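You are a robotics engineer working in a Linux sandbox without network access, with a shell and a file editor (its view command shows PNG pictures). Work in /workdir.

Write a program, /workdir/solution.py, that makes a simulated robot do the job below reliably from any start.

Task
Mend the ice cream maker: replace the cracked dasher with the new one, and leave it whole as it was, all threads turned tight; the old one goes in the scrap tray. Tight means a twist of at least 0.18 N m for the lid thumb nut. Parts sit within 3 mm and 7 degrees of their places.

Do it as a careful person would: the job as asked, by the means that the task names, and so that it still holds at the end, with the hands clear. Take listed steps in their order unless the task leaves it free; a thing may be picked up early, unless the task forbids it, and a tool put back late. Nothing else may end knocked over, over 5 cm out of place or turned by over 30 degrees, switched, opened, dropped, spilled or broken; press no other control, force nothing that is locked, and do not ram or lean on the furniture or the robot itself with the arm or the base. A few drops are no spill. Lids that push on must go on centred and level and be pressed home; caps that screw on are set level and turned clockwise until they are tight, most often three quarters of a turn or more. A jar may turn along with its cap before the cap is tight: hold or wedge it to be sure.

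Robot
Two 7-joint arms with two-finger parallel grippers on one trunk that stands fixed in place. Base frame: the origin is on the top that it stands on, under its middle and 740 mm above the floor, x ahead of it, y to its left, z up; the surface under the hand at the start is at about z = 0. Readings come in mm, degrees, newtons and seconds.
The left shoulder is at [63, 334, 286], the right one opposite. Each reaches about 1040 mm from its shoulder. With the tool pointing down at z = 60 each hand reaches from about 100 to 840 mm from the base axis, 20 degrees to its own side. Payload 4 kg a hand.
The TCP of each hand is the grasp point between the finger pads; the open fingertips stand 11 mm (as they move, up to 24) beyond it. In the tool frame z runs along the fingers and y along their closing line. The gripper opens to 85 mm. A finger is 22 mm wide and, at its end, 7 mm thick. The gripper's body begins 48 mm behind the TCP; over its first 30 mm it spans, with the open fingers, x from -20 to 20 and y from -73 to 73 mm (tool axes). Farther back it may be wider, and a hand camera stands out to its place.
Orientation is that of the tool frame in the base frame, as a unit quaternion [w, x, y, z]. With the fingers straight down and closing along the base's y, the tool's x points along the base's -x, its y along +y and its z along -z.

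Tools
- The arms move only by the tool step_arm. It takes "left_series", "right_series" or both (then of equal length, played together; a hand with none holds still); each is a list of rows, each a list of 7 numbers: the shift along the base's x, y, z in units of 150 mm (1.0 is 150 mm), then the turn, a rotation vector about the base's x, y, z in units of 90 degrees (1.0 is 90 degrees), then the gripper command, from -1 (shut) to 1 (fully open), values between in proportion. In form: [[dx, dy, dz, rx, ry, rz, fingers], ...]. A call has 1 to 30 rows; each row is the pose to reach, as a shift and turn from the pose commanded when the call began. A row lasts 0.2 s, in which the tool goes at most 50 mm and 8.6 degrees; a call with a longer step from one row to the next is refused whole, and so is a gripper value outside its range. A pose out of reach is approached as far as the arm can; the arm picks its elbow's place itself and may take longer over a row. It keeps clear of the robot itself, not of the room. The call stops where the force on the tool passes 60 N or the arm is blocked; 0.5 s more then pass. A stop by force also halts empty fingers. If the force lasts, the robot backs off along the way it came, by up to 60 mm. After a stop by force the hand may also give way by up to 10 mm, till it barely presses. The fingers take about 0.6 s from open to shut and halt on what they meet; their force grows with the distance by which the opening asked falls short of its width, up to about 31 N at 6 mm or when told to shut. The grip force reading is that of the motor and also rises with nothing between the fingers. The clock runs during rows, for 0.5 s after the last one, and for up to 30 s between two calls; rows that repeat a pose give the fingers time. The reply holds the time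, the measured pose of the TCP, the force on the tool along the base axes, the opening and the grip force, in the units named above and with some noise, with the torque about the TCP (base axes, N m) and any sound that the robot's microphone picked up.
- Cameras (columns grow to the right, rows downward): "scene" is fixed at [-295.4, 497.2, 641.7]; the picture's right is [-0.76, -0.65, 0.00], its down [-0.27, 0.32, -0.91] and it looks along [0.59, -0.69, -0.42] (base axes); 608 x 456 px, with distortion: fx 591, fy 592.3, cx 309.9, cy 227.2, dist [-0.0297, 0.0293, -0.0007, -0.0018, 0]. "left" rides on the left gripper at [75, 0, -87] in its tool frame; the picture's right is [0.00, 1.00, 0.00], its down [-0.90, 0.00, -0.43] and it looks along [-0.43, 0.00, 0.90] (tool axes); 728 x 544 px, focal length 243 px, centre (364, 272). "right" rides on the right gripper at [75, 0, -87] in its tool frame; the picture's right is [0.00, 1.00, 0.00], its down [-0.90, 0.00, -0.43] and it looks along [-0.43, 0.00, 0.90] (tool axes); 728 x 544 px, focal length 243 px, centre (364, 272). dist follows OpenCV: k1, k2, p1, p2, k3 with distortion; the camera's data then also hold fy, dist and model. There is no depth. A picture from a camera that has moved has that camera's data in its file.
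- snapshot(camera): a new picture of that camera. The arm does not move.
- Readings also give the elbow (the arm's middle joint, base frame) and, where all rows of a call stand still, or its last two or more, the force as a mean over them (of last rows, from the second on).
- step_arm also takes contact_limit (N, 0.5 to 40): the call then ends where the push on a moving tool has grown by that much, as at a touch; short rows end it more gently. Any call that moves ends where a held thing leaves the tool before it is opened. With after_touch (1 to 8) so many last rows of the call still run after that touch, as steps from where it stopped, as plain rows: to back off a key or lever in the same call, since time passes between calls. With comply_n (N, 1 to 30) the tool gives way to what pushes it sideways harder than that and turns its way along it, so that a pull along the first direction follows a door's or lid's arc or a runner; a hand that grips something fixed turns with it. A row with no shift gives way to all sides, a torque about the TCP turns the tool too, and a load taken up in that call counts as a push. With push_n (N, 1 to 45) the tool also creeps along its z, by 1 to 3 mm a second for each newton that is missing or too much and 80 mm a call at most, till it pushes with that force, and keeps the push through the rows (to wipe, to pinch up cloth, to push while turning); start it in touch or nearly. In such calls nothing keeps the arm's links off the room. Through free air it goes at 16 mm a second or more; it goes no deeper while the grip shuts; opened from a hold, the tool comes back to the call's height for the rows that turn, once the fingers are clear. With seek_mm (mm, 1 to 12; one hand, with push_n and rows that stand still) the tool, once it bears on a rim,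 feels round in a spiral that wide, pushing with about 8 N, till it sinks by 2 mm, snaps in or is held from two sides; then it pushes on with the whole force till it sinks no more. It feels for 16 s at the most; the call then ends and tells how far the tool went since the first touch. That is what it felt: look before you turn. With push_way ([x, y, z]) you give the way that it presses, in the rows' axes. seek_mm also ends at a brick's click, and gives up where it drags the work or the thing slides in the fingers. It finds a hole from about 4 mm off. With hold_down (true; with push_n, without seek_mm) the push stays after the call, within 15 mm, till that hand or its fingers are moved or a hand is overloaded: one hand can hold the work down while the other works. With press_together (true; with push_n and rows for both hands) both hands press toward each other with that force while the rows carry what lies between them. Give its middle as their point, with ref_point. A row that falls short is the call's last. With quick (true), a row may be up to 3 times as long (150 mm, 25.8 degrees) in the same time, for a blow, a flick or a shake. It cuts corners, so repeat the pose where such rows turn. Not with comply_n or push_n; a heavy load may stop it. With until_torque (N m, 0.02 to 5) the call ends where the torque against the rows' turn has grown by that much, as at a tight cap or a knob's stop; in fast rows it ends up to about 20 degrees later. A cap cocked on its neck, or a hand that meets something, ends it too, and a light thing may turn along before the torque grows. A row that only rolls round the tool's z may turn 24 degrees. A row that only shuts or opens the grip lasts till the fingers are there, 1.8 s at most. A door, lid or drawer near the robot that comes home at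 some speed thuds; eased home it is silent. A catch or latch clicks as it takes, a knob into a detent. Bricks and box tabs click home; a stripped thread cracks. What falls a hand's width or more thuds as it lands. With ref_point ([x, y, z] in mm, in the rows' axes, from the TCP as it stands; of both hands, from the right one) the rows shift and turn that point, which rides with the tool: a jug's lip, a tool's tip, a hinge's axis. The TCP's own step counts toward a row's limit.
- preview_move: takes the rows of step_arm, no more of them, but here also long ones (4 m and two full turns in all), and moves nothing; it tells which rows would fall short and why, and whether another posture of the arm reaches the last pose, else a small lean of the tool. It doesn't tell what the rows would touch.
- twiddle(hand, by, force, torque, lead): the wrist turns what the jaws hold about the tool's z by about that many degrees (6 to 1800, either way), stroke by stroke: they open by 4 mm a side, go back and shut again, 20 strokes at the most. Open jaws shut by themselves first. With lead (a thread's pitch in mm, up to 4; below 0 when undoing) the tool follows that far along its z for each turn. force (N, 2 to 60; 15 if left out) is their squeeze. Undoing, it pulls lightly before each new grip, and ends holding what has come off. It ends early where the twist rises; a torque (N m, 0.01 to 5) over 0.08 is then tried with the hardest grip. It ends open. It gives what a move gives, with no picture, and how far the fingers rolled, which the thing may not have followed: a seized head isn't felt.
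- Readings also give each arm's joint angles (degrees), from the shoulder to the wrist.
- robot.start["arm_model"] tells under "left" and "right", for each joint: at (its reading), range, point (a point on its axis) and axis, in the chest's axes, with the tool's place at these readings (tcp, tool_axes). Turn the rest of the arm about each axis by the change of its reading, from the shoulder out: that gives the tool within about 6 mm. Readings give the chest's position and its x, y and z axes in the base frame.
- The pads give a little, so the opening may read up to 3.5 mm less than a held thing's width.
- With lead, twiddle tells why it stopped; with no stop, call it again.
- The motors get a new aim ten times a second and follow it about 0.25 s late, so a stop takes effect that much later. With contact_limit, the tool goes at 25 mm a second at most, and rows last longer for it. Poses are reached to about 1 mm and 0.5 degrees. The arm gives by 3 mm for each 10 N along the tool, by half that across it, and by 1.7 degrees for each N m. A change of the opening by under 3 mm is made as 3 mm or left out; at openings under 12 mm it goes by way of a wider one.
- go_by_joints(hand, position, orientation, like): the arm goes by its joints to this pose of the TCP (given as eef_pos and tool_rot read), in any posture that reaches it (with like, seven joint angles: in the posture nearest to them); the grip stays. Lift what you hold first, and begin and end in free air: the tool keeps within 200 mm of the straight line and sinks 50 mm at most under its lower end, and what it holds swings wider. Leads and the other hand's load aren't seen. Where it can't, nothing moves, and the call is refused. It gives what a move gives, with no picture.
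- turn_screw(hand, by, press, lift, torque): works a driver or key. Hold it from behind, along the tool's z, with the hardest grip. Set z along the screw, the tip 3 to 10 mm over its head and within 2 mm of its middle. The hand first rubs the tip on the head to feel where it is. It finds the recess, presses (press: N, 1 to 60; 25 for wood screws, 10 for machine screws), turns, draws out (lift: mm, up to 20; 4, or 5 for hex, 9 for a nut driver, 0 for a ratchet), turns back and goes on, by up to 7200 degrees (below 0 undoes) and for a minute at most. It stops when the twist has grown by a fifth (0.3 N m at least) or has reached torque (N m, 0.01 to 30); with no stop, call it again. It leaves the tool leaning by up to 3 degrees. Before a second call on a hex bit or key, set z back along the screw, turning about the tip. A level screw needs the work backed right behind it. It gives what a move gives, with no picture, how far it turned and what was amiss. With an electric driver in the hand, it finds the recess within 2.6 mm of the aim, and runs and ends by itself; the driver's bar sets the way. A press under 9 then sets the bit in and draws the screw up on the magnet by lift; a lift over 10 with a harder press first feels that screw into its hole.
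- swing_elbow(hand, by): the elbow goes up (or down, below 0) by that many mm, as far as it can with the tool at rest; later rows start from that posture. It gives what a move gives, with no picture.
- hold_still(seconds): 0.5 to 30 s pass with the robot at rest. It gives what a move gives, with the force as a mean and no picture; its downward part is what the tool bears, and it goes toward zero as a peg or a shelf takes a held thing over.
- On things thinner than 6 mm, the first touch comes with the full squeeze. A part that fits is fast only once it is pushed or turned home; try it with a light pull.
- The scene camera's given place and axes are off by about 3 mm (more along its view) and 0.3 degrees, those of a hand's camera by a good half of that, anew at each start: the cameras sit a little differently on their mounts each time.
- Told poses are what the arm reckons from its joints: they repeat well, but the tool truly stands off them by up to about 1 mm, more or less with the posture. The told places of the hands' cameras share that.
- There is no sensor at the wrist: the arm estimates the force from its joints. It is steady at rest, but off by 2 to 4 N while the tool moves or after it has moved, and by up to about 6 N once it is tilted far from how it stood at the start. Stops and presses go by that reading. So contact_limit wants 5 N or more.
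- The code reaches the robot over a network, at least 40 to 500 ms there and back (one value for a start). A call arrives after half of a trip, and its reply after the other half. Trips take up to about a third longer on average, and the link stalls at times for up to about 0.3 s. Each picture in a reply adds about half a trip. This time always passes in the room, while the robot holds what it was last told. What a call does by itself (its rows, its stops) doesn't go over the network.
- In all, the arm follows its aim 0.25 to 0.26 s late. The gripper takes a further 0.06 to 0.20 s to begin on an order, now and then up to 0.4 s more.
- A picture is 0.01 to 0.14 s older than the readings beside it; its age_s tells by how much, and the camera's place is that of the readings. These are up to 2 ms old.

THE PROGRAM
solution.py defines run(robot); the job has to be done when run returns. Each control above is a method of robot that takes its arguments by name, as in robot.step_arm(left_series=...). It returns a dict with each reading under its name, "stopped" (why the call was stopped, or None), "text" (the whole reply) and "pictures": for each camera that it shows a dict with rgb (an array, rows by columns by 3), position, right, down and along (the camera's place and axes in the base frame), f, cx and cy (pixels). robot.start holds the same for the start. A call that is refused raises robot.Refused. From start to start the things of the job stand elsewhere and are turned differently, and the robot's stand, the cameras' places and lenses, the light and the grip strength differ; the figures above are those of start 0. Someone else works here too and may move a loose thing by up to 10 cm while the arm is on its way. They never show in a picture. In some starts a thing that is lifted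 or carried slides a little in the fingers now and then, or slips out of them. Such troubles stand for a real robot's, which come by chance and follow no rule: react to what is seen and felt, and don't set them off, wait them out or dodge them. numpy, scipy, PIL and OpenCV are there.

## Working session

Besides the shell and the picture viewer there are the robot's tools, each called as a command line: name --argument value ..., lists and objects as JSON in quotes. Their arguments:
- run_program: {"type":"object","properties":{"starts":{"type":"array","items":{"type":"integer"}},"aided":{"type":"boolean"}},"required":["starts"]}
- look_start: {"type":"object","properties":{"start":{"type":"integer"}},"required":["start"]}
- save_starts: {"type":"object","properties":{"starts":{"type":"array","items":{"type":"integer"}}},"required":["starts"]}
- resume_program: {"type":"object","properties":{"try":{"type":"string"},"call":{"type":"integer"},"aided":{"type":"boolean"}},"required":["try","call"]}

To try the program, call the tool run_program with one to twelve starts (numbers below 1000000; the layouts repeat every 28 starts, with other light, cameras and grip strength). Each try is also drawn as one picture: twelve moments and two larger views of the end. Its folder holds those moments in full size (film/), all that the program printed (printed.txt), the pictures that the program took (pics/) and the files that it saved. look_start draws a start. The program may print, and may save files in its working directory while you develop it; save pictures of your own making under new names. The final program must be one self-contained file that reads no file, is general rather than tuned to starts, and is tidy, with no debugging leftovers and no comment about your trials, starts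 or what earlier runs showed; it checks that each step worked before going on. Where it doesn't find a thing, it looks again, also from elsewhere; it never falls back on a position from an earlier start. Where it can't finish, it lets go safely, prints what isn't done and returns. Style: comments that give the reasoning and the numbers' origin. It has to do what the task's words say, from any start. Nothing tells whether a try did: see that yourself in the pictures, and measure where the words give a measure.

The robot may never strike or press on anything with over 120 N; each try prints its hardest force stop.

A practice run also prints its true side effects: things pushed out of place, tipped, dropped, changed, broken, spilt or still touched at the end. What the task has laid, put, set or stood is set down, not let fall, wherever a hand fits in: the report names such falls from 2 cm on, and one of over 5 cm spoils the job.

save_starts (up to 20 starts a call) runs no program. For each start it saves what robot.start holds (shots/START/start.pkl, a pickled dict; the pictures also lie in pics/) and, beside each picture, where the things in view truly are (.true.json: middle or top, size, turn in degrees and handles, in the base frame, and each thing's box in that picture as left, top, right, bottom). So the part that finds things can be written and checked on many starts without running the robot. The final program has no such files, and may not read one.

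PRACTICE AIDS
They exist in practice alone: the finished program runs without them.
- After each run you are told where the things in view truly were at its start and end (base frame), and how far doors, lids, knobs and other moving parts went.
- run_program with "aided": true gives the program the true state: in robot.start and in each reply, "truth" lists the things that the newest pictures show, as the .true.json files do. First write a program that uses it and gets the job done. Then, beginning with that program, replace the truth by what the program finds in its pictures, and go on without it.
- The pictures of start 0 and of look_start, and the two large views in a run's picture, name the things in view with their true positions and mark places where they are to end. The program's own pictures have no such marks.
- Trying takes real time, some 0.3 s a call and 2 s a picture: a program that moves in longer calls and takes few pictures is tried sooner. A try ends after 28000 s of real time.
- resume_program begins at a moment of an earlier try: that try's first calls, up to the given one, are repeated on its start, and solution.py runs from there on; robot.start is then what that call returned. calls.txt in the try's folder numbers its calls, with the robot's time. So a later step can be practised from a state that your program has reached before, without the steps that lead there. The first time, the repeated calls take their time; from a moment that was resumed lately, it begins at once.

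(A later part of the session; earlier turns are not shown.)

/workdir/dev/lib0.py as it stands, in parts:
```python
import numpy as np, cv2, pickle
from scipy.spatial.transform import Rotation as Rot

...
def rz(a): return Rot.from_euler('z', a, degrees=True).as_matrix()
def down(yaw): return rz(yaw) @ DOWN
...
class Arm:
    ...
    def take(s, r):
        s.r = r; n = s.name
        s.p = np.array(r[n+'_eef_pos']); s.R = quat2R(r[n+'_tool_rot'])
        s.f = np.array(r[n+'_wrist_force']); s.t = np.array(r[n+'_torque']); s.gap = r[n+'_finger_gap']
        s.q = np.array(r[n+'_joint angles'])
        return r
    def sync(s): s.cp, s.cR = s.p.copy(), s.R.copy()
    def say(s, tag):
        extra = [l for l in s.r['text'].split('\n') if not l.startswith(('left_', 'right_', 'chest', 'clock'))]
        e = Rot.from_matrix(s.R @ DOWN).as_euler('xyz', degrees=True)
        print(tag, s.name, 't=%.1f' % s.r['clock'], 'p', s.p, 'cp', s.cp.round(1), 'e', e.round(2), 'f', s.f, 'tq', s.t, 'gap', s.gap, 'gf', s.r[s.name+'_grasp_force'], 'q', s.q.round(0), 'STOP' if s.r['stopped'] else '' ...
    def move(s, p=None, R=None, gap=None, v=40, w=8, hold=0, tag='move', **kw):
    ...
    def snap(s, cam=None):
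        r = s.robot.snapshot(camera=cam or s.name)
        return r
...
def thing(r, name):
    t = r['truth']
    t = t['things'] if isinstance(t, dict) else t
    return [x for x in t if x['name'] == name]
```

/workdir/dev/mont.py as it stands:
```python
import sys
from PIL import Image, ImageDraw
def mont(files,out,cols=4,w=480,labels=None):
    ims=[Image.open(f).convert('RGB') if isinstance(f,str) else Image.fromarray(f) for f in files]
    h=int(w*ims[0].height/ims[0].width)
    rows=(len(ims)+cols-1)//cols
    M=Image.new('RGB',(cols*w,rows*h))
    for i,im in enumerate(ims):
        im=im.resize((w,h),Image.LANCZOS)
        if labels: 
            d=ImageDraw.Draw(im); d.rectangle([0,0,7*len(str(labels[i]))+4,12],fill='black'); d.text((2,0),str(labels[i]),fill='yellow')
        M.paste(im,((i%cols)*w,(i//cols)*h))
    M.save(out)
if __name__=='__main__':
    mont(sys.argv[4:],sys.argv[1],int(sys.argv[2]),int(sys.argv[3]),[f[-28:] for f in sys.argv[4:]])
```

View /workdir/dev/m1.png

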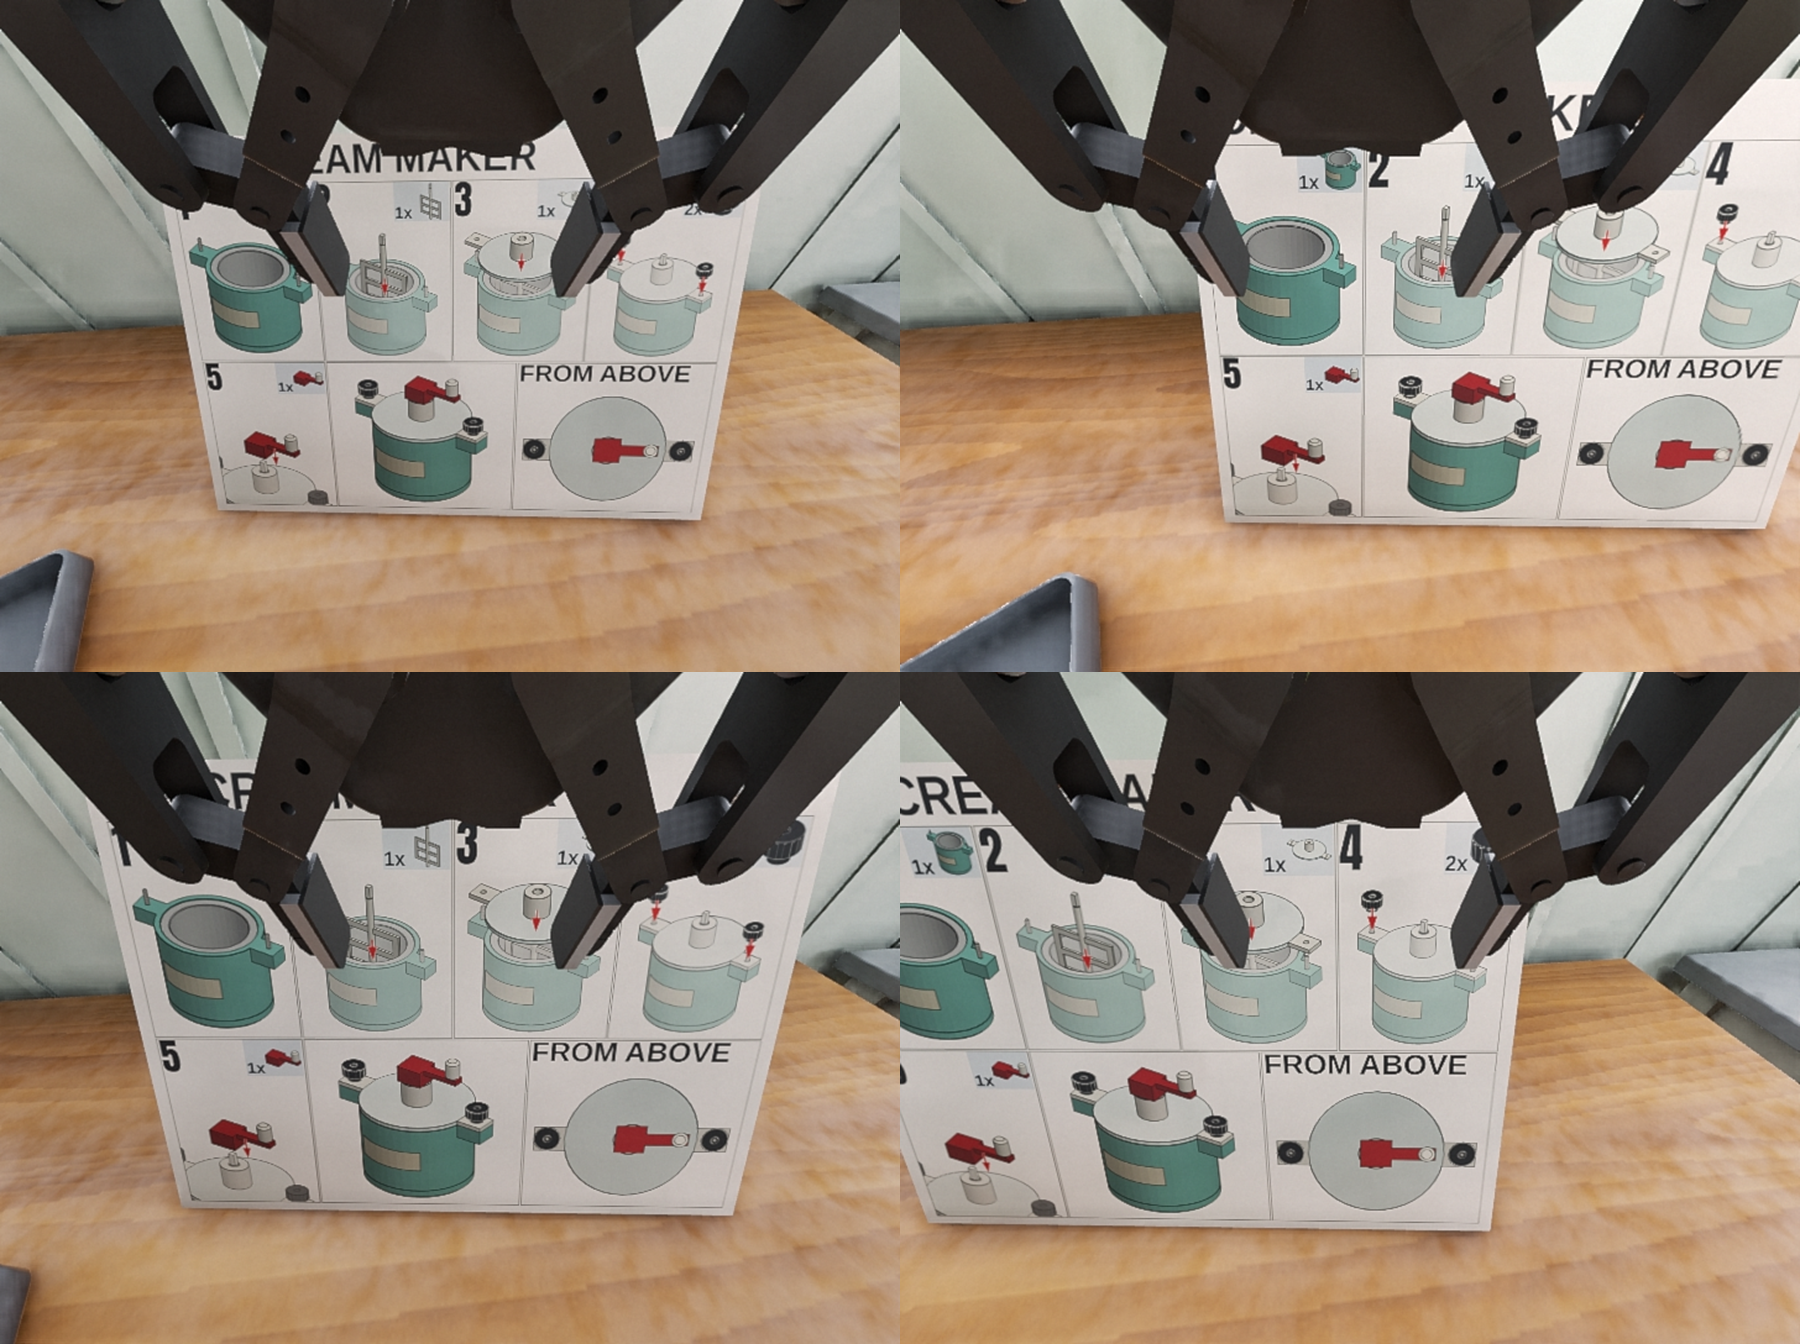

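View /workdir/dev/m2.png

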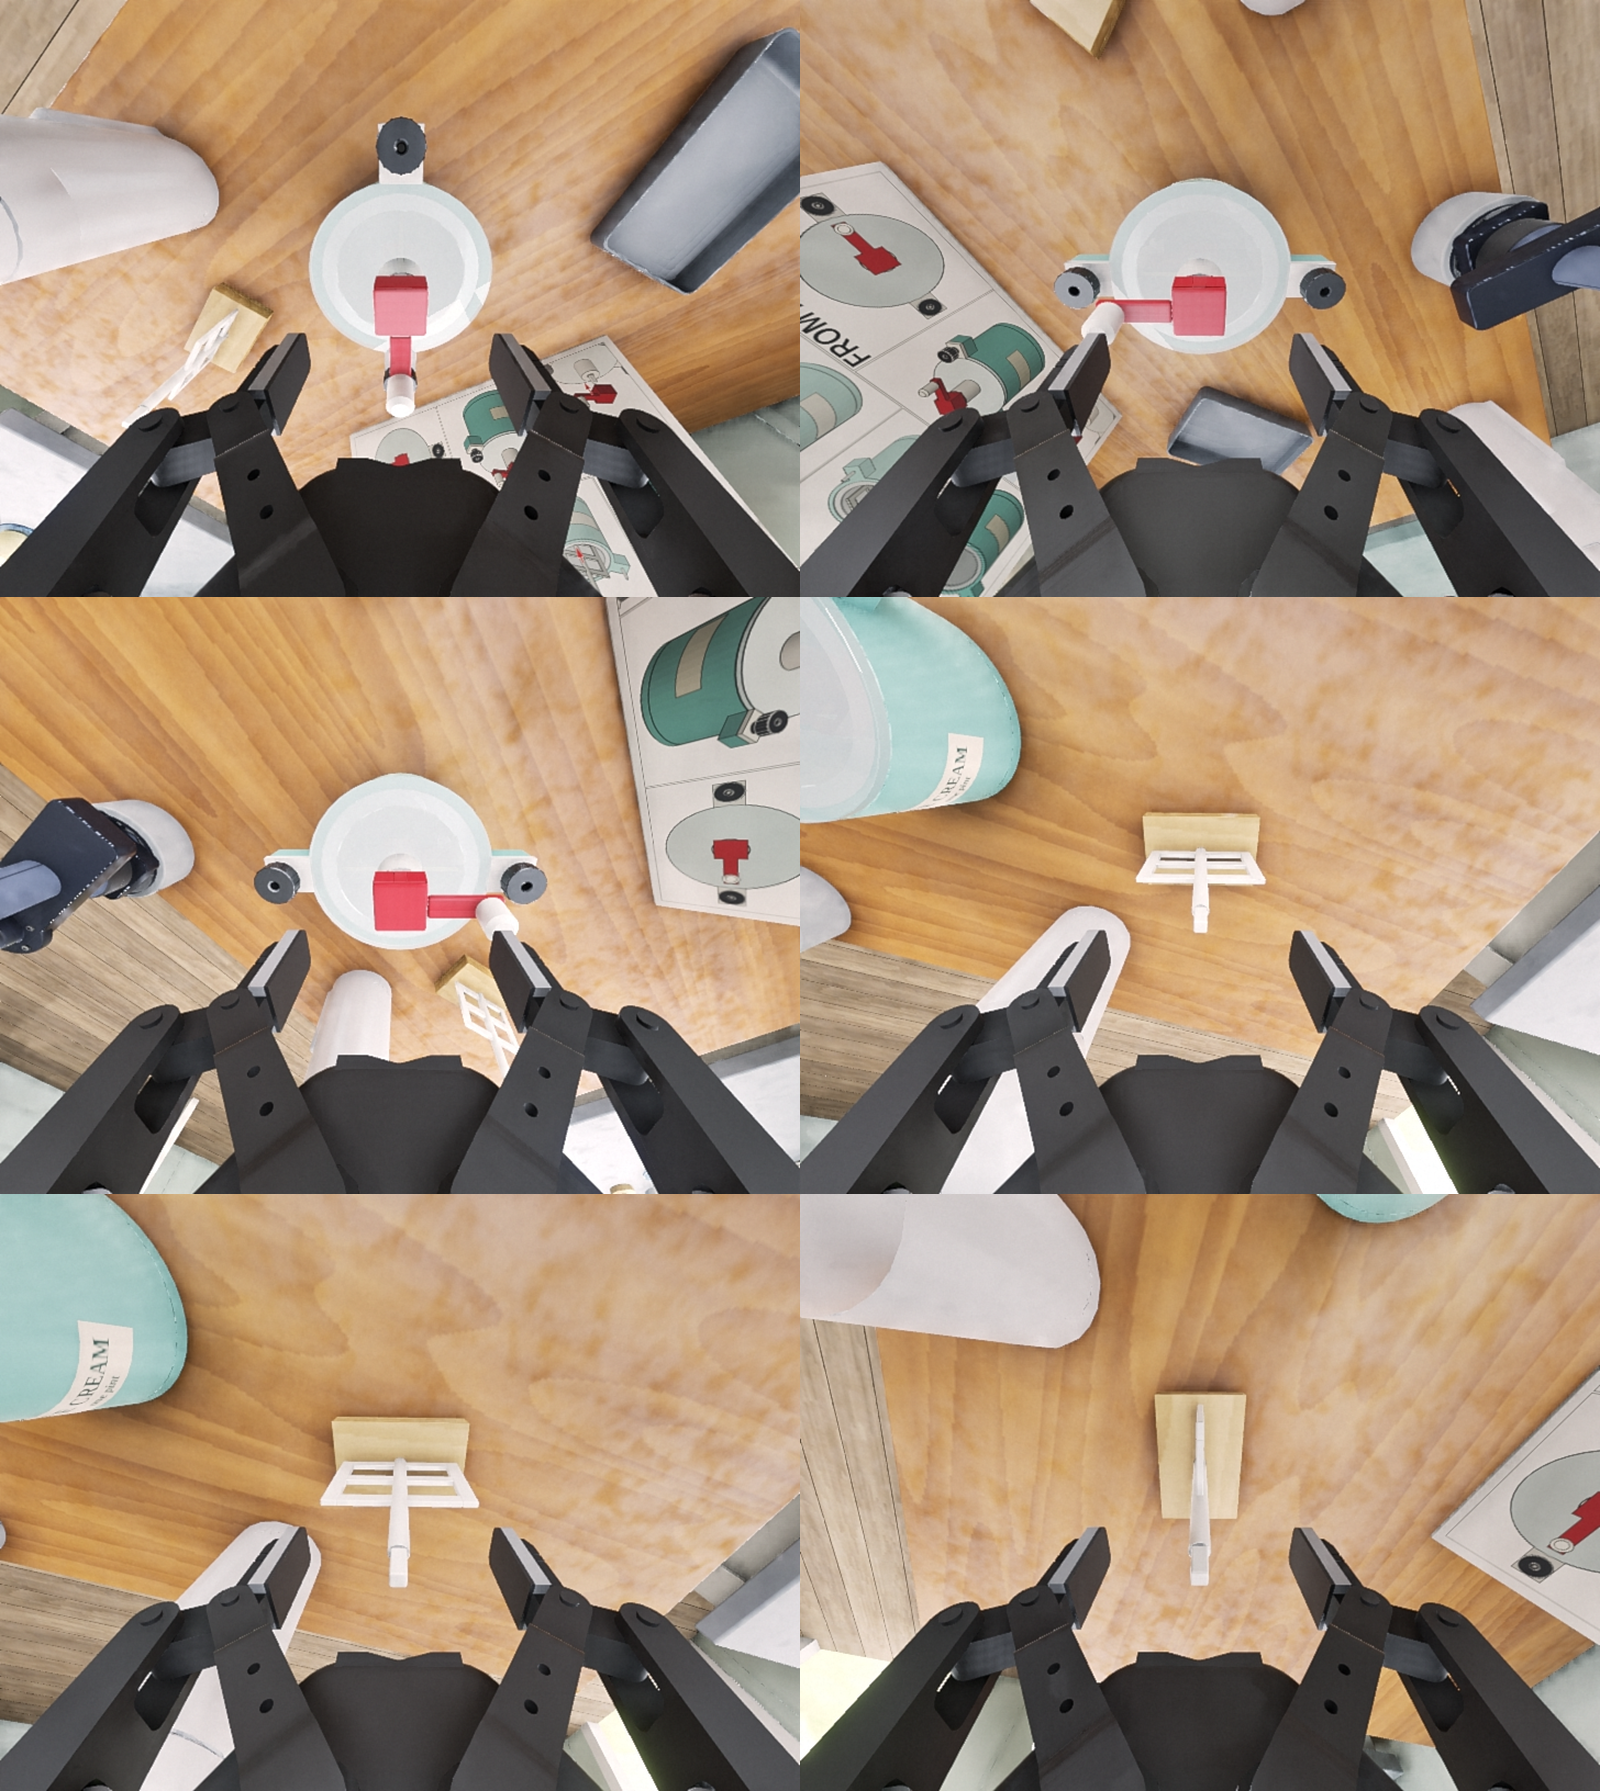

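```bash
cd /workdir; cat > dev/crop.py <<'E'
import sys
from PIL import Image
# usage: crop.py out scale file:x0,y0,x1,y1[:r] ...
out=sys.argv[1]; k=float(sys.argv[2]); ims=[]
for a in sys.argv[3:]:
    p=a.split(':'); im=Image.open(p[0]).convert('RGB')
    if len(p)>2: im=im.rotate(180)
    if len(p)>1: im=im.crop(tuple(map(int,p[1].split(','))))
    ims.append(im.resize((int(im.width*k),int(im.height*k)),Image.BICUBIC))
W=1600; x=y=h=0; pos=[]
for im in ims:
    if x+im.width>W and x>0: x=0;y+=h;h=0
    pos.append((x,y)); x+=im.width; h=max(h,im.height)
M=Image.new('RGB',(max(p[0]+im.width for p,im in zip(pos,ims)),y+h))
for p,im in zip(pos,ims): M.paste(im,p)
M.save(out)
E
P=runs/003_start0/pics; python3 dev/crop.py dev/m1.png 3 $P/010_right.png:100,150,620,440:r $P/029_right.png:220,190,510,320  $P/036_right.png:280,230,450,360
```

```text
(no output)
```

View /workdir/dev/m1.png

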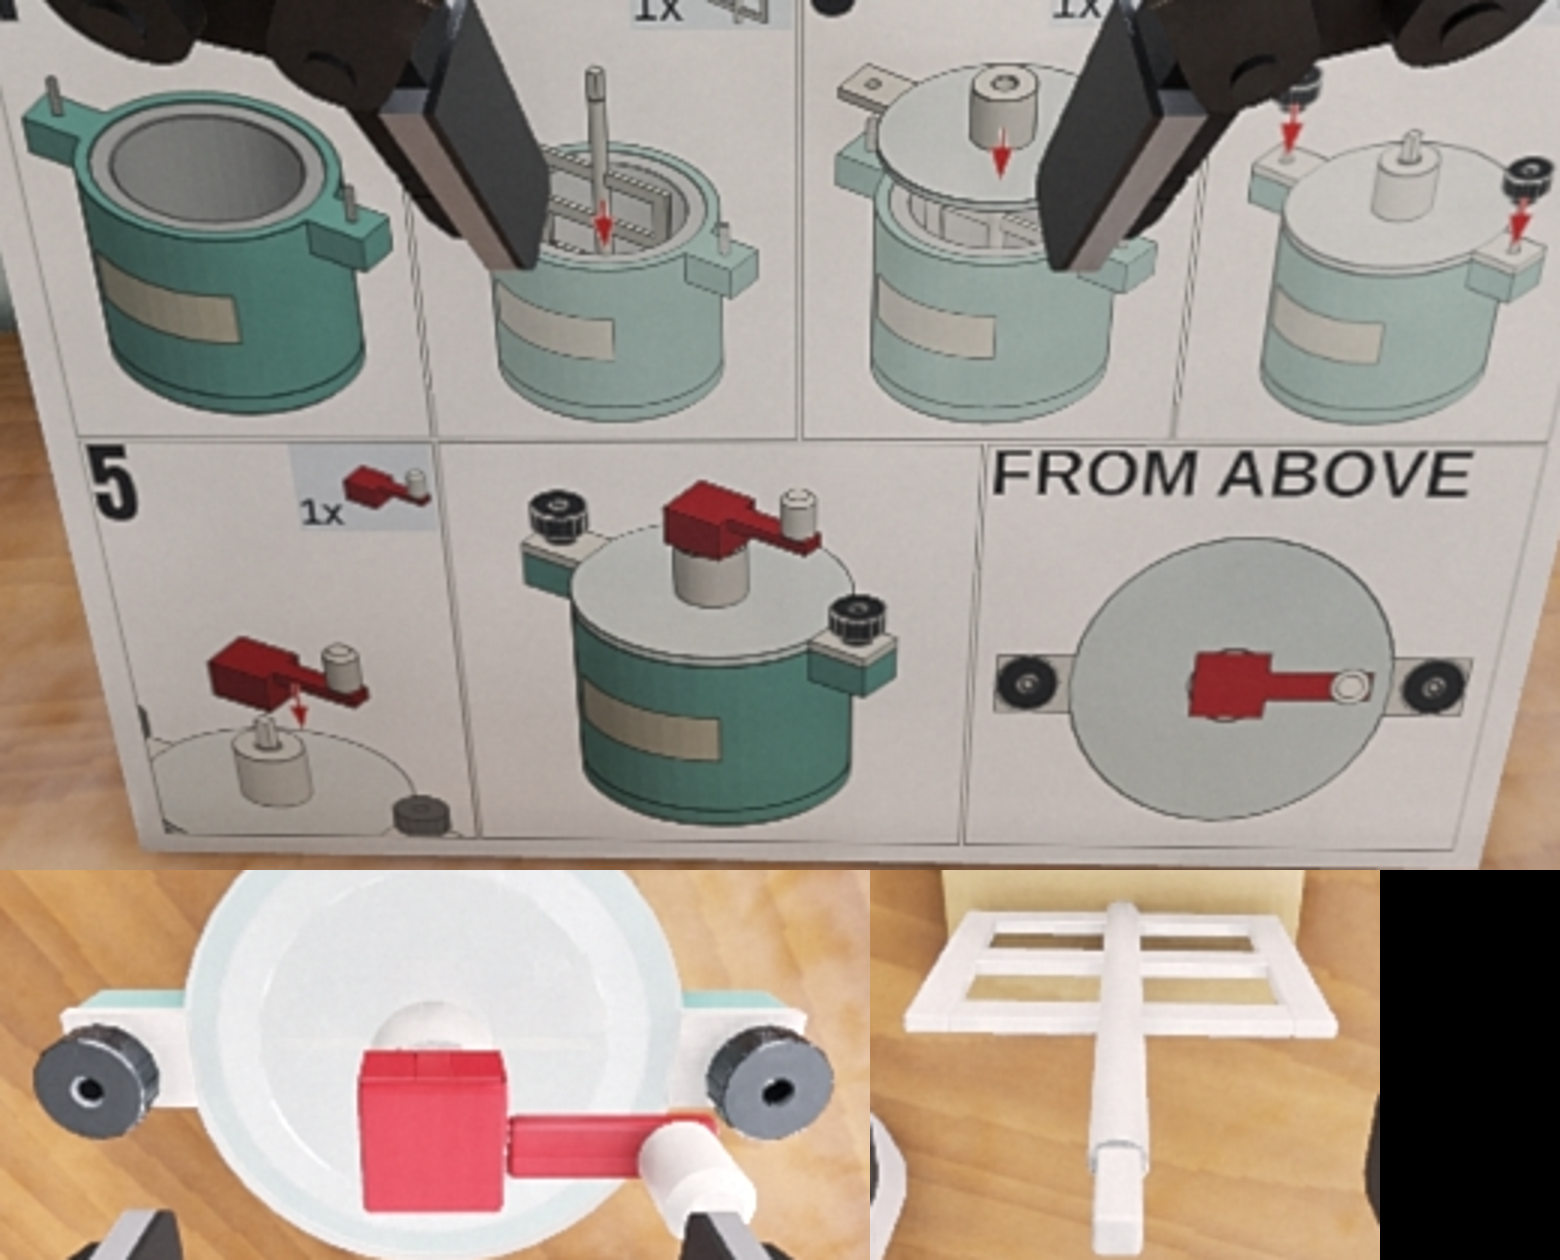

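```bash
cd /workdir; python3 - <<'E'
s=open('dev/lib0.py').read()
s=s.replace("""('left_', 'right_', 'chest', 'clock'))]""","""('left_', 'right_', 'chest', 'clock', 'left joints','right joints'))]""")
s=s.replace("import numpy as np, cv2, pickle","import numpy as np, cv2, pickle\nnp.set_printoptions(suppress=True,precision=2)")
s=s.replace(", list(s.r.get('pictures', {})))",")").replace("'e', e.round(2)","'e', e.round(1)").replace("'q', s.q.round(0)","'q', s.q.round(0).astype(int)")
s+='''
def show(r, *names):
    for n in names:
        for t in thing(r, n): print('    T', n, t['centre'], t['yaw'], t['tilt'], t['foot_top_z'])
'''
open('dev/lib0.py','w').write(s)
E
cat > dev/t2.py <<'E'
def run(robot):
    L, R = Arm(robot,'left'), Arm(robot,'right')
    L.move([300, 450, 400])
    c = np.array([317.,-167.6,0]); yaw=-60.6
    u = rz(yaw)@[1,0,0]
    R.move(c+[0,0,300], down(yaw))
    R.move(c+[0,0,179], gap=55, v=25)
    R.move(gap=0, tag='shut'); show(R.snap(),'ice cream crank')
    for z in (182,186,192,200):
        R.move(c+[0,0,z], v=3, hold=2)
    R.move(c+[0,0,260]); show(R.snap(),'ice cream crank')
    pk=np.array([440.,-320,0])
    R.move(pk+[0,0,260]); R.move(pk+[0,0,40]); R.move(pk+[0,0,20], v=2, contact_limit=6); show(R.snap(),'ice cream crank')
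    R.move(gap=55); R.move(pk+[0,0,80]); show(R.snap(),'ice cream crank')
    R.move(pk+[0,0,260])
    R.move(c+[0,0,260], down(yaw-90), gap=85)
    R.move(c+[0,0,175]); R.snap()
    R.move(c+[0,0,220])
    n=c+88*u
    R.move(n+[0,0,220],gap=45); R.snap()
    R.move(n+[0,0,150], v=20); R.snap()
    R.move(gap=0, tag='shut'); show(R.snap(),'lid thumb nut','ice cream tub')
    for k in range(1,7):
        R.move(R=down(yaw-90+5*k), w=2.5, hold=2)
    show(R.snap(),'lid thumb nut','ice cream tub')
    R.take(robot.twiddle(hand='right', by=-720, lead=-1.5)); R.sync(); R.say('tw')
    show(R.snap(),'lid thumb nut','ice cream tub')
E
cat dev/lib0.py dev/t2.py > solution.py
```

```text
(no output)
```

run_program --starts '[19]' --aided true

```text
start 19: the program ran to its end; ended at 116 s after 38 calls; force stops 0; side effects: none; picture: runs/004_start19/film.png
truly, at the start (base frame, mm): ice cream tub middle [317.0, -168.0, 68.0], turned -61.0 degrees; new dasher middle [285.0, -412.0, 82.0], turned -65.0 degrees; ice cream lid middle [317.0, -168.0, 134.0], turned -61.0 degrees; ice cream crank middle [328.0, -187.0, 176.0], turned -61.0 degrees; lid thumb nut middle [274.0, -91.0, 132.0], turned -61.0 degrees; lid thumb nut middle [360.0, -244.0, 132.0], turned -61.0 degrees; cracked dasher middle [317.0, -168.0, 94.0], turned -61.0 degrees; scrap top [313.0, 196.0, 4.0], turned -112.0 degrees; scrap tray middle [313.0, 196.0, 15.0], turned -112.0 degrees; dasher holder middle [285.0, -412.0, 11.0], turned -65.0 degrees; ice cream leaflet middle [646.0, -158.0, 133.0], turned -84.0 degrees
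truly, at the end (base frame, mm): ice cream tub middle [317.0, -168.0, 68.0], turned -61.0 degrees; new dasher middle [285.0, -412.0, 82.0], turned -65.0 degrees; ice cream lid middle [317.0, -168.0, 134.0], turned -61.0 degrees; ice cream crank middle [452.0, -340.0, 23.0], turned -61.0 degrees; lid thumb nut middle [274.0, -91.0, 132.0], turned -61.0 degrees; lid thumb nut middle [360.0, -244.0, 134.0], turned -32.0 degrees; cracked dasher middle [317.0, -168.0, 94.0], turned -61.0 degrees; scrap top [313.0, 196.0, 4.0], turned -112.0 degrees; dasher holder middle [285.0, -412.0, 11.0], turned -65.0 degrees; ice cream leaflet middle [646.0, -158.0, 133.0], turned -84.0 degrees
ove right t=32.9 p [ 358.7 -245.   219.7] cp [ 360.2 -244.3  220. ] e [  -0.4   -0.  -150.3] f [ 0.3  0.4 -0.1] tq [ 0.    0.17 -0.12] gap 45.2 gf 0.1 q [ 68  10  61 118 -10  58  28]   []
move right t=34.5 p [ 359.2 -244.7  149.6] cp [ 360.2 -244.3  150. ] e [  -0.3   -0.2 -150.3] f [1.2 0.4 0.3] tq [-0.08  0.18  0.19] gap 45.2 gf 0.1 q [ 58  19  54 126 -22  46  40]   []
shut right t=35.7 p [ 359.2 -244.5  149.8] cp [ 360.2 -244.3  150. ] e [  -0.1    0.  -150.5] f [ 1.4  0.1 -0.1] tq [0.21 0.18 0.08] gap 28.0 gf 32.4 q [ 59  19  54 126 -22  45  39]   []
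    T lid thumb nut [274.0, -91.0, 132.0] -61.0 0 [121.0, 142.0]
    T lid thumb nut [360.0, -244.0, 132.0] -61.0 0 [121.0, 142.0]
    T ice cream tub [317.0, -168.0, 68.0] -61.0 0 [0.0, 135.0]
move right t=37.2 p [ 359.2 -244.5  149.7] cp [ 360.2 -244.3  150. ] e [  -0.1    0.  -145.4] f [ 0.7  0.4 -0.3] tq [0.22 0.14 0.08] gap 28.0 gf 33.2 q [ 58  18  53 126 -21  45  43]   []
move right t=38.5 p [ 359.2 -244.5  149.7] cp [ 360.2 -244.3  150. ] e [   0.     0.  -140.5] f [-0.1 -0.2  0.7] tq [0.14 0.1  0.08] gap 28.0 gf 32.3 q [ 56  18  51 126 -20  45  47]   []
move right t=40.1 p [ 359.2 -244.5  149.7] cp [ 360.2 -244.3  150. ] e [  -0.1    0.  -135.4] f [ 1.2  0.2 -0.6] tq [ 0.17  0.2  -0.03] gap 28.0 gf 33.1 q [ 56  18  51 126 -20  45  52]   []
move right t=41.5 p [ 359.2 -244.5  149.7] cp [ 360.2 -244.3  150. ] e [  -0.1    0.  -130.5] f [ 1.4  0.1 -0.6] tq [ 0.1   0.15 -0.01] gap 28.0 gf 32.6 q [ 55  18  50 126 -19  44  56]   []
move right t=42.8 p [ 359.2 -244.5  149.7] cp [ 360.2 -244.3  150. ] e [  -0.1    0.1 -125.6] f [ 1.1 -0.4 -0.3] tq [0.27 0.16 0.13] gap 28.0 gf 32.9 q [ 54  17  48 126 -19  44  60]   []
move right t=44.4 p [ 359.2 -244.5  149.8] cp [ 360.2 -244.3  150. ] e [  -0.1    0.1 -120.4] f [ 0.9 -1.  -0.1] tq [ 0.34  0.15 -0.05] gap 28.0 gf 32.3 q [ 53  17  46 125 -18  44  65]   []
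    T lid thumb nut [274.0, -91.0, 132.0] -61.0 0 [121.0, 142.0]
    T lid thumb nut [360.0, -244.0, 132.0] -31.0 0 [121.0, 142.0]
    T ice cream tub [317.0, -168.0, 68.0] -61.0 0 [0.0, 135.0]
tw right t=116.0 p [ 359.8 -243.9  152.4] cp [ 359.8 -243.9  152.4] e [  -0.3    0.2 -120.2] f [ 0.9  0.5 -0.2] tq [-0.03  0.04 -0.03] gap 41.5 gf 0.1 q [ 18  14   4 124  -2  42  46]   ['fingers rolled: -720.0', 'strokes: 6']
    T lid thumb nut [274.0, -91.0, 132.0] -61.0 0 [121.0, 142.0]
    T lid thumb nut [360.0, -244.0, 134.0] -32.0 0 [123.0, 144.0]
    T ice cream tub [317.0, -168.0, 68.0] -61.0 0 [0.0, 135.0]
```

```bash
cd /workdir; head -26 runs/004_start19/printed.txt | cut -c1-220; python3 dev/mont.py dev/m1.png 3 600 $(ls runs/004_start19/pics/*_right.png | tail -n +2 | head -9)
```

```text
move left t=3.0 p [300.  450.1 399.1] cp [300. 450. 400.] e [-0.3 -0.  -0.1] f [-0.1 -0.4 -0.6] tq [-0.05 -0.14  0.1 ] gap 85.2 gf 0.1 q [ 63 -24  58  97  20  96 175]   []
move right t=5.2 p [ 317.9 -167.8  299.4] cp [ 317.  -167.6  300. ] e [ -0.4  -0.1 -60.8] f [ 1.1 -0.6 -0.5] tq [0.08 0.19 0.09] gap 85.2 gf 0.0 q [113  -3  80 109   3  72  85]   []
move right t=6.9 p [ 317.5 -167.8  178.7] cp [ 317.  -167.6  179. ] e [ -0.3  -0.  -60.8] f [0.2 0.8 0.3] tq [-0.06  0.    0.07] gap 55.2 gf 0.2 q [ 88  18  70 124 -21  52 114]   []
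shut right t=8.6 p [ 317.4 -167.9  178.4] cp [ 317.  -167.6  179. ] e [ -0.3  -0.  -60.8] f [0.  1.  0.6] tq [-0.08 -0.02  0.06] gap 32.0 gf 32.3 q [ 88  18  70 124 -21  52 114]   []
    T ice cream crank [329.0, -187.0, 176.0] -61.0 1 [153.0, 199.0]
move right t=9.9 p [ 317.8 -167.9  181.4] cp [ 317.  -167.6  182. ] e [ -0.3  -0.  -60.8] f [0.5 0.7 0.5] tq [ 0.09  0.07 -0.08] gap 32.0 gf 32.9 q [ 88  17  70 124 -21  52 113]   []
move right t=11.2 p [ 317.3 -167.8  185.9] cp [ 317.  -167.6  186. ] e [ -0.3  -0.  -60.8] f [0.7 0.5 0.4] tq [ 0.01  0.04 -0.14] gap 32.0 gf 33.3 q [ 89  17  70 123 -20  53 112]   []
move right t=12.6 p [ 316.5 -168.   191.8] cp [ 317.  -167.6  192. ] e [ -0.3  -0.  -60.8] f [ 2.   0.2 -0.3] tq [ 0.1   0.15 -0.09] gap 32.0 gf 32.8 q [ 90  16  71 123 -19  54 111]   []
move right t=14.1 p [ 317.6 -168.1  200. ] cp [ 317.  -167.6  200. ] e [ -0.3  -0.  -60.8] f [ 1.1 -0.5 -0.7] tq [ 0.07  0.06 -0.05] gap 32.0 gf 33.0 q [ 91  15  72 122 -17  55 109]   []
move right t=15.1 p [ 317.  -167.6  259.8] cp [ 317.  -167.6  260. ] e [ -0.3  -0.  -60.7] f [ 1.4  0.8 -0.9] tq [ 0.07  0.18 -0.01] gap 32.0 gf 32.4 q [105   6  80 114  -6  65  97]   []
    T ice cream crank [328.0, -187.0, 257.0] -61.0 1 [234.0, 280.0]
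move right t=16.9 p [ 439.8 -320.3  259.5] cp [ 440. -320.  260.] e [  0.1  -0.1 -60.7] f [ 0.1 -0.6 -1.1] tq [ 0.13 -0.07 -0.02] gap 32.0 gf 33.1 q [ 52  22  70 103 -21  71 142]   []
move right t=19.4 p [ 440.6 -319.4   39.9] cp [ 440. -320.   40.] e [  0.1  -0.1 -60.8] f [ 0.   0.4 -0.1] tq [ 0.06 -0.09 -0.02] gap 32.0 gf 32.9 q [ 29  40  39 120 -43  35 160]   []
move right t=21.9 p [ 441.2 -320.1   25.9] cp [ 441.2 -320.1   25.9] e [  0.1  -0.1 -60.8] f [0.4 0.6 0.8] tq [-0.03  0.14  0.16] gap 32.0 gf 32.4 q [ 23  40  30 120 -39  30 156] STOP stopped in row 10 (right hand): the 
    T ice cream crank [452.0, -340.0, 23.0] -61.0 1 [0.0, 46.0]
move right t=23.9 p [ 440.1 -319.9   25.7] cp [ 441.2 -320.1   25.9] e [  0.   -0.3 -60.8] f [0.3 0.5 0.3] tq [ 0.08 -0.03  0.09] gap 55.2 gf 0.0 q [ 23  40  30 120 -39  30 156]   []
move right t=24.9 p [ 438.7 -319.6   80.1] cp [ 440. -320.   80.] e [  0.1  -0.1 -60.8] f [ 0.6  0.9 -0.1] tq [ 0.05  0.01 -0.03] gap 55.2 gf 0.0 q [ 28  33  36 118 -31  38 149]   []
    T ice cream crank [452.0, -340.0, 23.0] -61.0 0 [0.0, 46.0]
move right t=26.6 p [ 438.7 -319.8  259.9] cp [ 440. -320.  260.] e [  0.1  -0.2 -60.8] f [ 0.7  0.1 -0.9] tq [0.12 0.06 0.07] gap 55.2 gf 0.0 q [ 40  15  50 103 -12  67 132]   []
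move right t=29.5 p [ 315.6 -167.6  259.3] cp [ 317.  -167.6  260. ] e [  -0.3   -0.1 -150.5] f [-0.6  0.4  1.2] tq [ 0.11 -0.11  0.11] gap 85.2 gf 0.1 q [ 81   2  52 114  -2  64   1]   []
move right t=30.7 p [ 316.1 -168.   174. ] cp [ 317.  -167.6  175. ] e [  -0.2   -0.3 -150.5] f [-0.5  0.  -0.7] tq [ 0.01 -0.15  0.1 ] gap 85.2 gf 0.0 q [ 77  14  54 124 -15  49  16]   []
move right t=31.7 p [ 315.9 -167.6  219.2] cp [ 317.  -167.6  220. ] e [  -0.3   -0.1 -150.3] f [-0.9 -0.1 -2.1] tq [ 0.23 -0.19  0.  ] gap 85.2 gf 0.0 q [ 82   7  56 120  -8  57   8]   []
move right t=32.9 p [ 358.7 -245.   219.7] cp [ 360.2 -244.3  220. ] e [  -0.4   -0.  -150.3] f [ 0.3  0.4 -0.1] tq [ 0.    0.17 -0.12] gap 45.2 gf 0.1 q [ 68  10  61 118 -10  58  28]   []
move right t=34.5 p [ 359.2 -244.7  149.6] cp [ 360.2 -244.3  150. ] e [  -0.3   -0.2 -150.3] f [1.2 0.4 0.3] tq [-0.08  0.18  0.19] gap 45.2 gf 0.1 q [ 58  19  54 126 -22  46  40]   []
shut right t=35.7 p [ 359.2 -244.5  149.8] cp [ 360.2 -244.3  150. ] e [  -0.1    0.  -150.5] f [ 1.4  0.1 -0.1] tq [0.21 0.18 0.08] gap 28.0 gf 32.4 q [ 59  19  54 126 -22  45  39]   []
    T lid thumb nut [274.0, -91.0, 132.0] -61.0 0 [121.0, 142.0]
```

View /workdir/dev/m1.png

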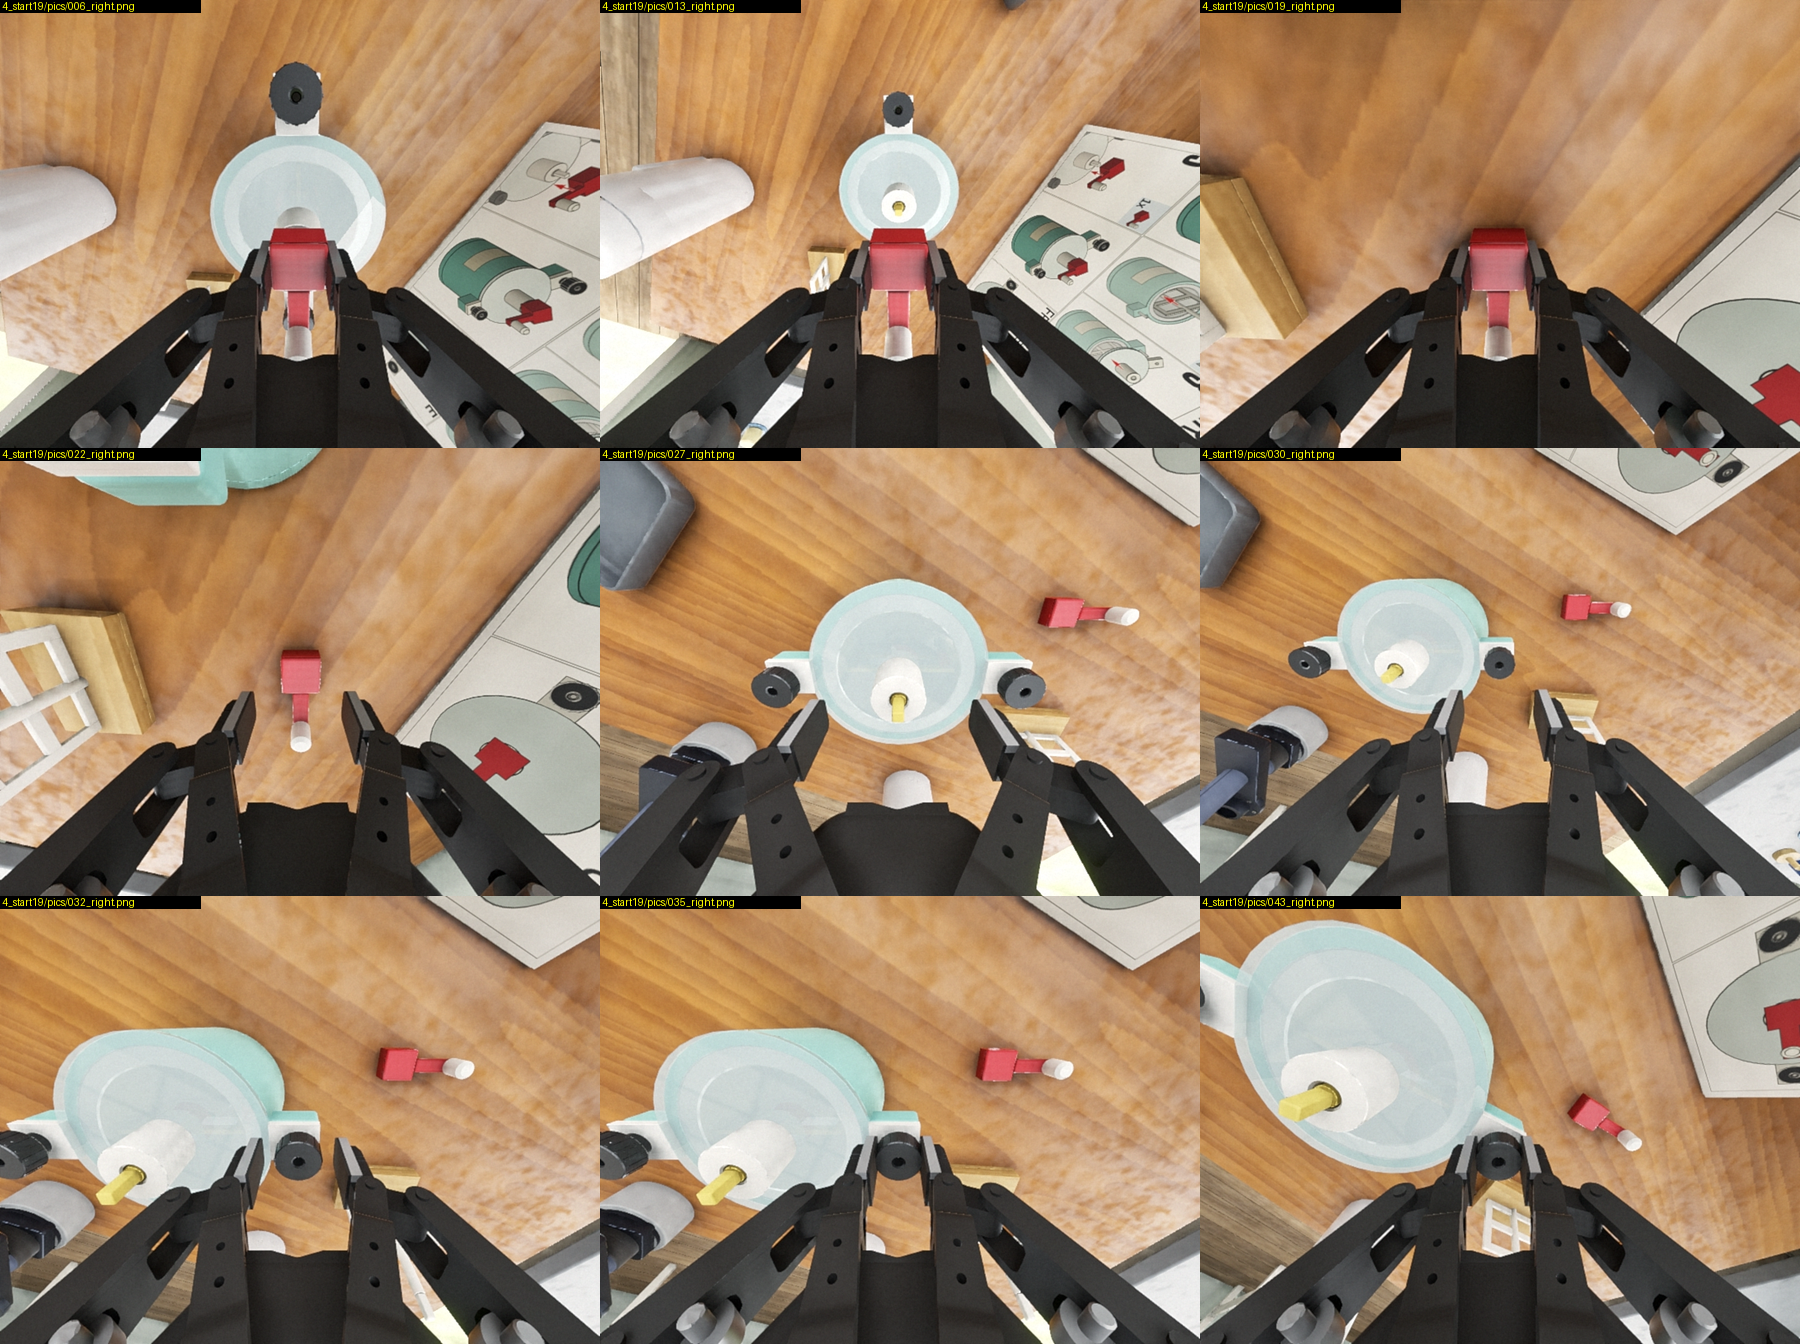

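```bash
cd /workdir; grep STOP runs/004_start19/printed.txt | cut -c150-; cat > dev/t3.py <<'E'
def run(robot):
    L, R = Arm(robot,'left'), Arm(robot,'right')
    c = np.array([317.,-167.6,0]); yaw=-60.6
    u = rz(yaw)@[1,0,0]
    n=c+88*u
    y=-120
    R.move(n+[0,0,152],down(y),gap=40)
    R.move(R=down(y-170),w=23); y-=170
    z=152
    for k in range(8):
        R.move(gap=0,tag='shut')
        for j in range(2):
            y+=135; z+=135/360
            R.move(n+[0,0,z],down(y),w=23)
        R.move(n+[0,0,z+2],hold=2,tag='pull')
        f=R.f[2]
        r=R.snap(); show(r,'lid thumb nut','ice cream tub')
        if R.p[2]>z+1.5 and f>-2.5:
            R.move(n+[0,0,z+4],hold=2,tag='pull2')
            if R.f[2]>-3: break
        R.move(n+[0,0,z])
        R.move(gap=40)
        for j in range(2):
            y-=135
            R.move(R=down(y),w=23)
    r=R.snap(); show(r,'lid thumb nut','ice cream tub')
E
cat dev/lib0.py dev/t3.py > solution.py
```

```text
[ 23  40  30 120 -39  30 156] STOP stopped in row 10 (right hand): the force on the tool changed by as much as was asked; the commanded pose now lies on the row's line, as far along as the tool got ["stopped in row 10 (right hand): the force on the tool changed by as much as was asked; the commanded pose now lies on the row's line, as far along as the tool got"]
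```

resume_program --try "004_start19" --call 37 --aided true

```text
start 19: the program ran to its end; ended at 141 s after 18 calls; force stops 0; side effects: ic nut1 is still touched; picture: runs/005_start19/film.png
truly, at the start (base frame, mm): ice cream tub middle [317.0, -168.0, 68.0], turned -61.0 degrees; new dasher middle [285.0, -412.0, 82.0], turned -65.0 degrees; ice cream lid middle [317.0, -168.0, 134.0], turned -61.0 degrees; ice cream crank middle [328.0, -187.0, 176.0], turned -61.0 degrees; lid thumb nut middle [274.0, -91.0, 132.0], turned -61.0 degrees; lid thumb nut middle [360.0, -244.0, 132.0], turned -61.0 degrees; cracked dasher middle [317.0, -168.0, 94.0], turned -61.0 degrees; scrap top [313.0, 196.0, 4.0], turned -112.0 degrees; scrap tray middle [313.0, 196.0, 15.0], turned -112.0 degrees; dasher holder middle [285.0, -412.0, 11.0], turned -65.0 degrees; ice cream leaflet middle [646.0, -158.0, 133.0], turned -84.0 degrees
truly, at the end (base frame, mm): ice cream tub middle [317.0, -168.0, 68.0], turned -60.0 degrees; new dasher middle [285.0, -412.0, 82.0], turned -65.0 degrees; ice cream lid middle [317.0, -168.0, 134.0], turned -60.0 degrees; ice cream crank middle [452.0, -340.0, 23.0], turned -61.0 degrees; lid thumb nut middle [274.0, -91.0, 132.0], turned -60.0 degrees; lid thumb nut middle [360.0, -244.0, 139.0], turned 147.0 degrees; cracked dasher middle [317.0, -168.0, 94.0], turned -60.0 degrees; scrap top [313.0, 196.0, 4.0], turned -112.0 degrees; dasher holder middle [285.0, -412.0, 11.0], turned -65.0 degrees; ice cream leaflet middle [646.0, -158.0, 133.0], turned -84.0 degrees
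.2 gf 32.4 q [-39  47 -88 122  52  68  85]   []
pull right t=126.6 p [ 360.1 -244.5  153. ] cp [ 360.2 -244.3  154.8] e [  0.2   0.  -19.9] f [ 1.6  0.1 -6.4] tq [0.22 0.17 0.01] gap 27.2 gf 32.9 q [-39  47 -88 122  52  67  85]   []
    T lid thumb nut [274.0, -91.0, 132.0] -61.0 0 [121.0, 142.0]
    T lid thumb nut [360.0, -244.0, 134.0] -122.0 0 [124.0, 145.0]
    T ice cream tub [317.0, -168.0, 68.0] -61.0 0 [0.0, 135.0]
move right t=127.4 p [ 360.1 -244.5  153. ] cp [ 360.2 -244.3  152.8] e [  0.2   0.  -19.9] f [ 0.3 -1.1 -0.5] tq [0.25 0.12 0.01] gap 27.2 gf 32.9 q [-39  47 -88 122  52  67  85]   []
move right t=128.4 p [ 360.2 -244.5  153. ] cp [ 360.2 -244.3  152.8] e [  0.2   0.  -19.9] f [ 1.6 -0.3 -0.3] tq [0.12 0.26 0.  ] gap 40.0 gf 0.1 q [-39  47 -88 122  52  67  85]   []
move right t=130.5 p [ 360.1 -244.   152.9] cp [ 360.2 -244.3  152.8] e [  -0.1    0.1 -155. ] f [ 0.4  0.1 -0.5] tq [ 0.06 -0.01 -0.03] gap 40.0 gf 0.1 q [ 23  14   8 124  -3  42  13]   []
move right t=132.8 p [ 361.1 -244.4  153.3] cp [ 360.2 -244.3  152.8] e [-0.3 -0.1 70. ] f [ 0.5  1.  -0.6] tq [-0.1  -0.02 -0.02] gap 40.0 gf 0.1 q [ 75  42  93 126 -47  66 -68]   []
shut right t=133.9 p [ 359.8 -244.1  152.6] cp [ 360.2 -244.3  152.8] e [ 0.2 -0.1 69.9] f [-0.5  0.9 -0.5] tq [-0.11 -0.06  0.02] gap 27.2 gf 32.9 q [ 75  42  93 126 -47  66 -68]   []
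move right t=136.1 p [ 359.5 -244.8  153.3] cp [ 360.2 -244.3  153.1] e [   0.1   -0.  -154.9] f [-1.4  1.1 -0.3] tq [-0.01  0.05  0.03] gap 27.2 gf 33.2 q [ 10  14  -6 124   2  42   7]   []
move right t=138.3 p [ 360.  -244.7  153.8] cp [ 360.2 -244.3  153.5] e [  0.1   0.1 -19.9] f [-0.2  0.3 -0.4] tq [ 0.05 -0.08 -0.01] gap 27.2 gf 32.3 q [-39  47 -88 122  52  68  85]   []
pull right t=139.5 p [ 360.  -244.2  155.7] cp [ 360.2 -244.3  155.5] e [ -0.1   0.1 -20. ] f [-0.1  0.3 -0.7] tq [-0.03 -0.05  0.06] gap 27.2 gf 33.1 q [-39  46 -88 122  52  68  85]   []
    T lid thumb nut [274.0, -91.0, 132.0] -60.0 0 [121.0, 142.0]
    T lid thumb nut [360.0, -244.0, 137.0] 147.0 0 [127.0, 148.0]
    T ice cream tub [317.0, -168.0, 68.0] -60.0 0 [0.0, 135.0]
pull2 right t=140.7 p [ 359.7 -244.4  157.7] cp [ 360.2 -244.3  157.5] e [ -0.1   0.1 -20.1] f [ 0.2 -0.1 -0.8] tq [ 0.09  0.01 -0.01] gap 27.2 gf 32.7 q [-39  46 -89 122  51  68  86]   []
    T lid thumb nut [274.0, -91.0, 132.0] -60.0 0 [121.0, 142.0]
    T lid thumb nut [360.0, -244.0, 139.0] 147.0 0 [129.0, 150.0]
    T ice cream tub [317.0, -168.0, 68.0] -60.0 0 [0.0, 135.0]
```

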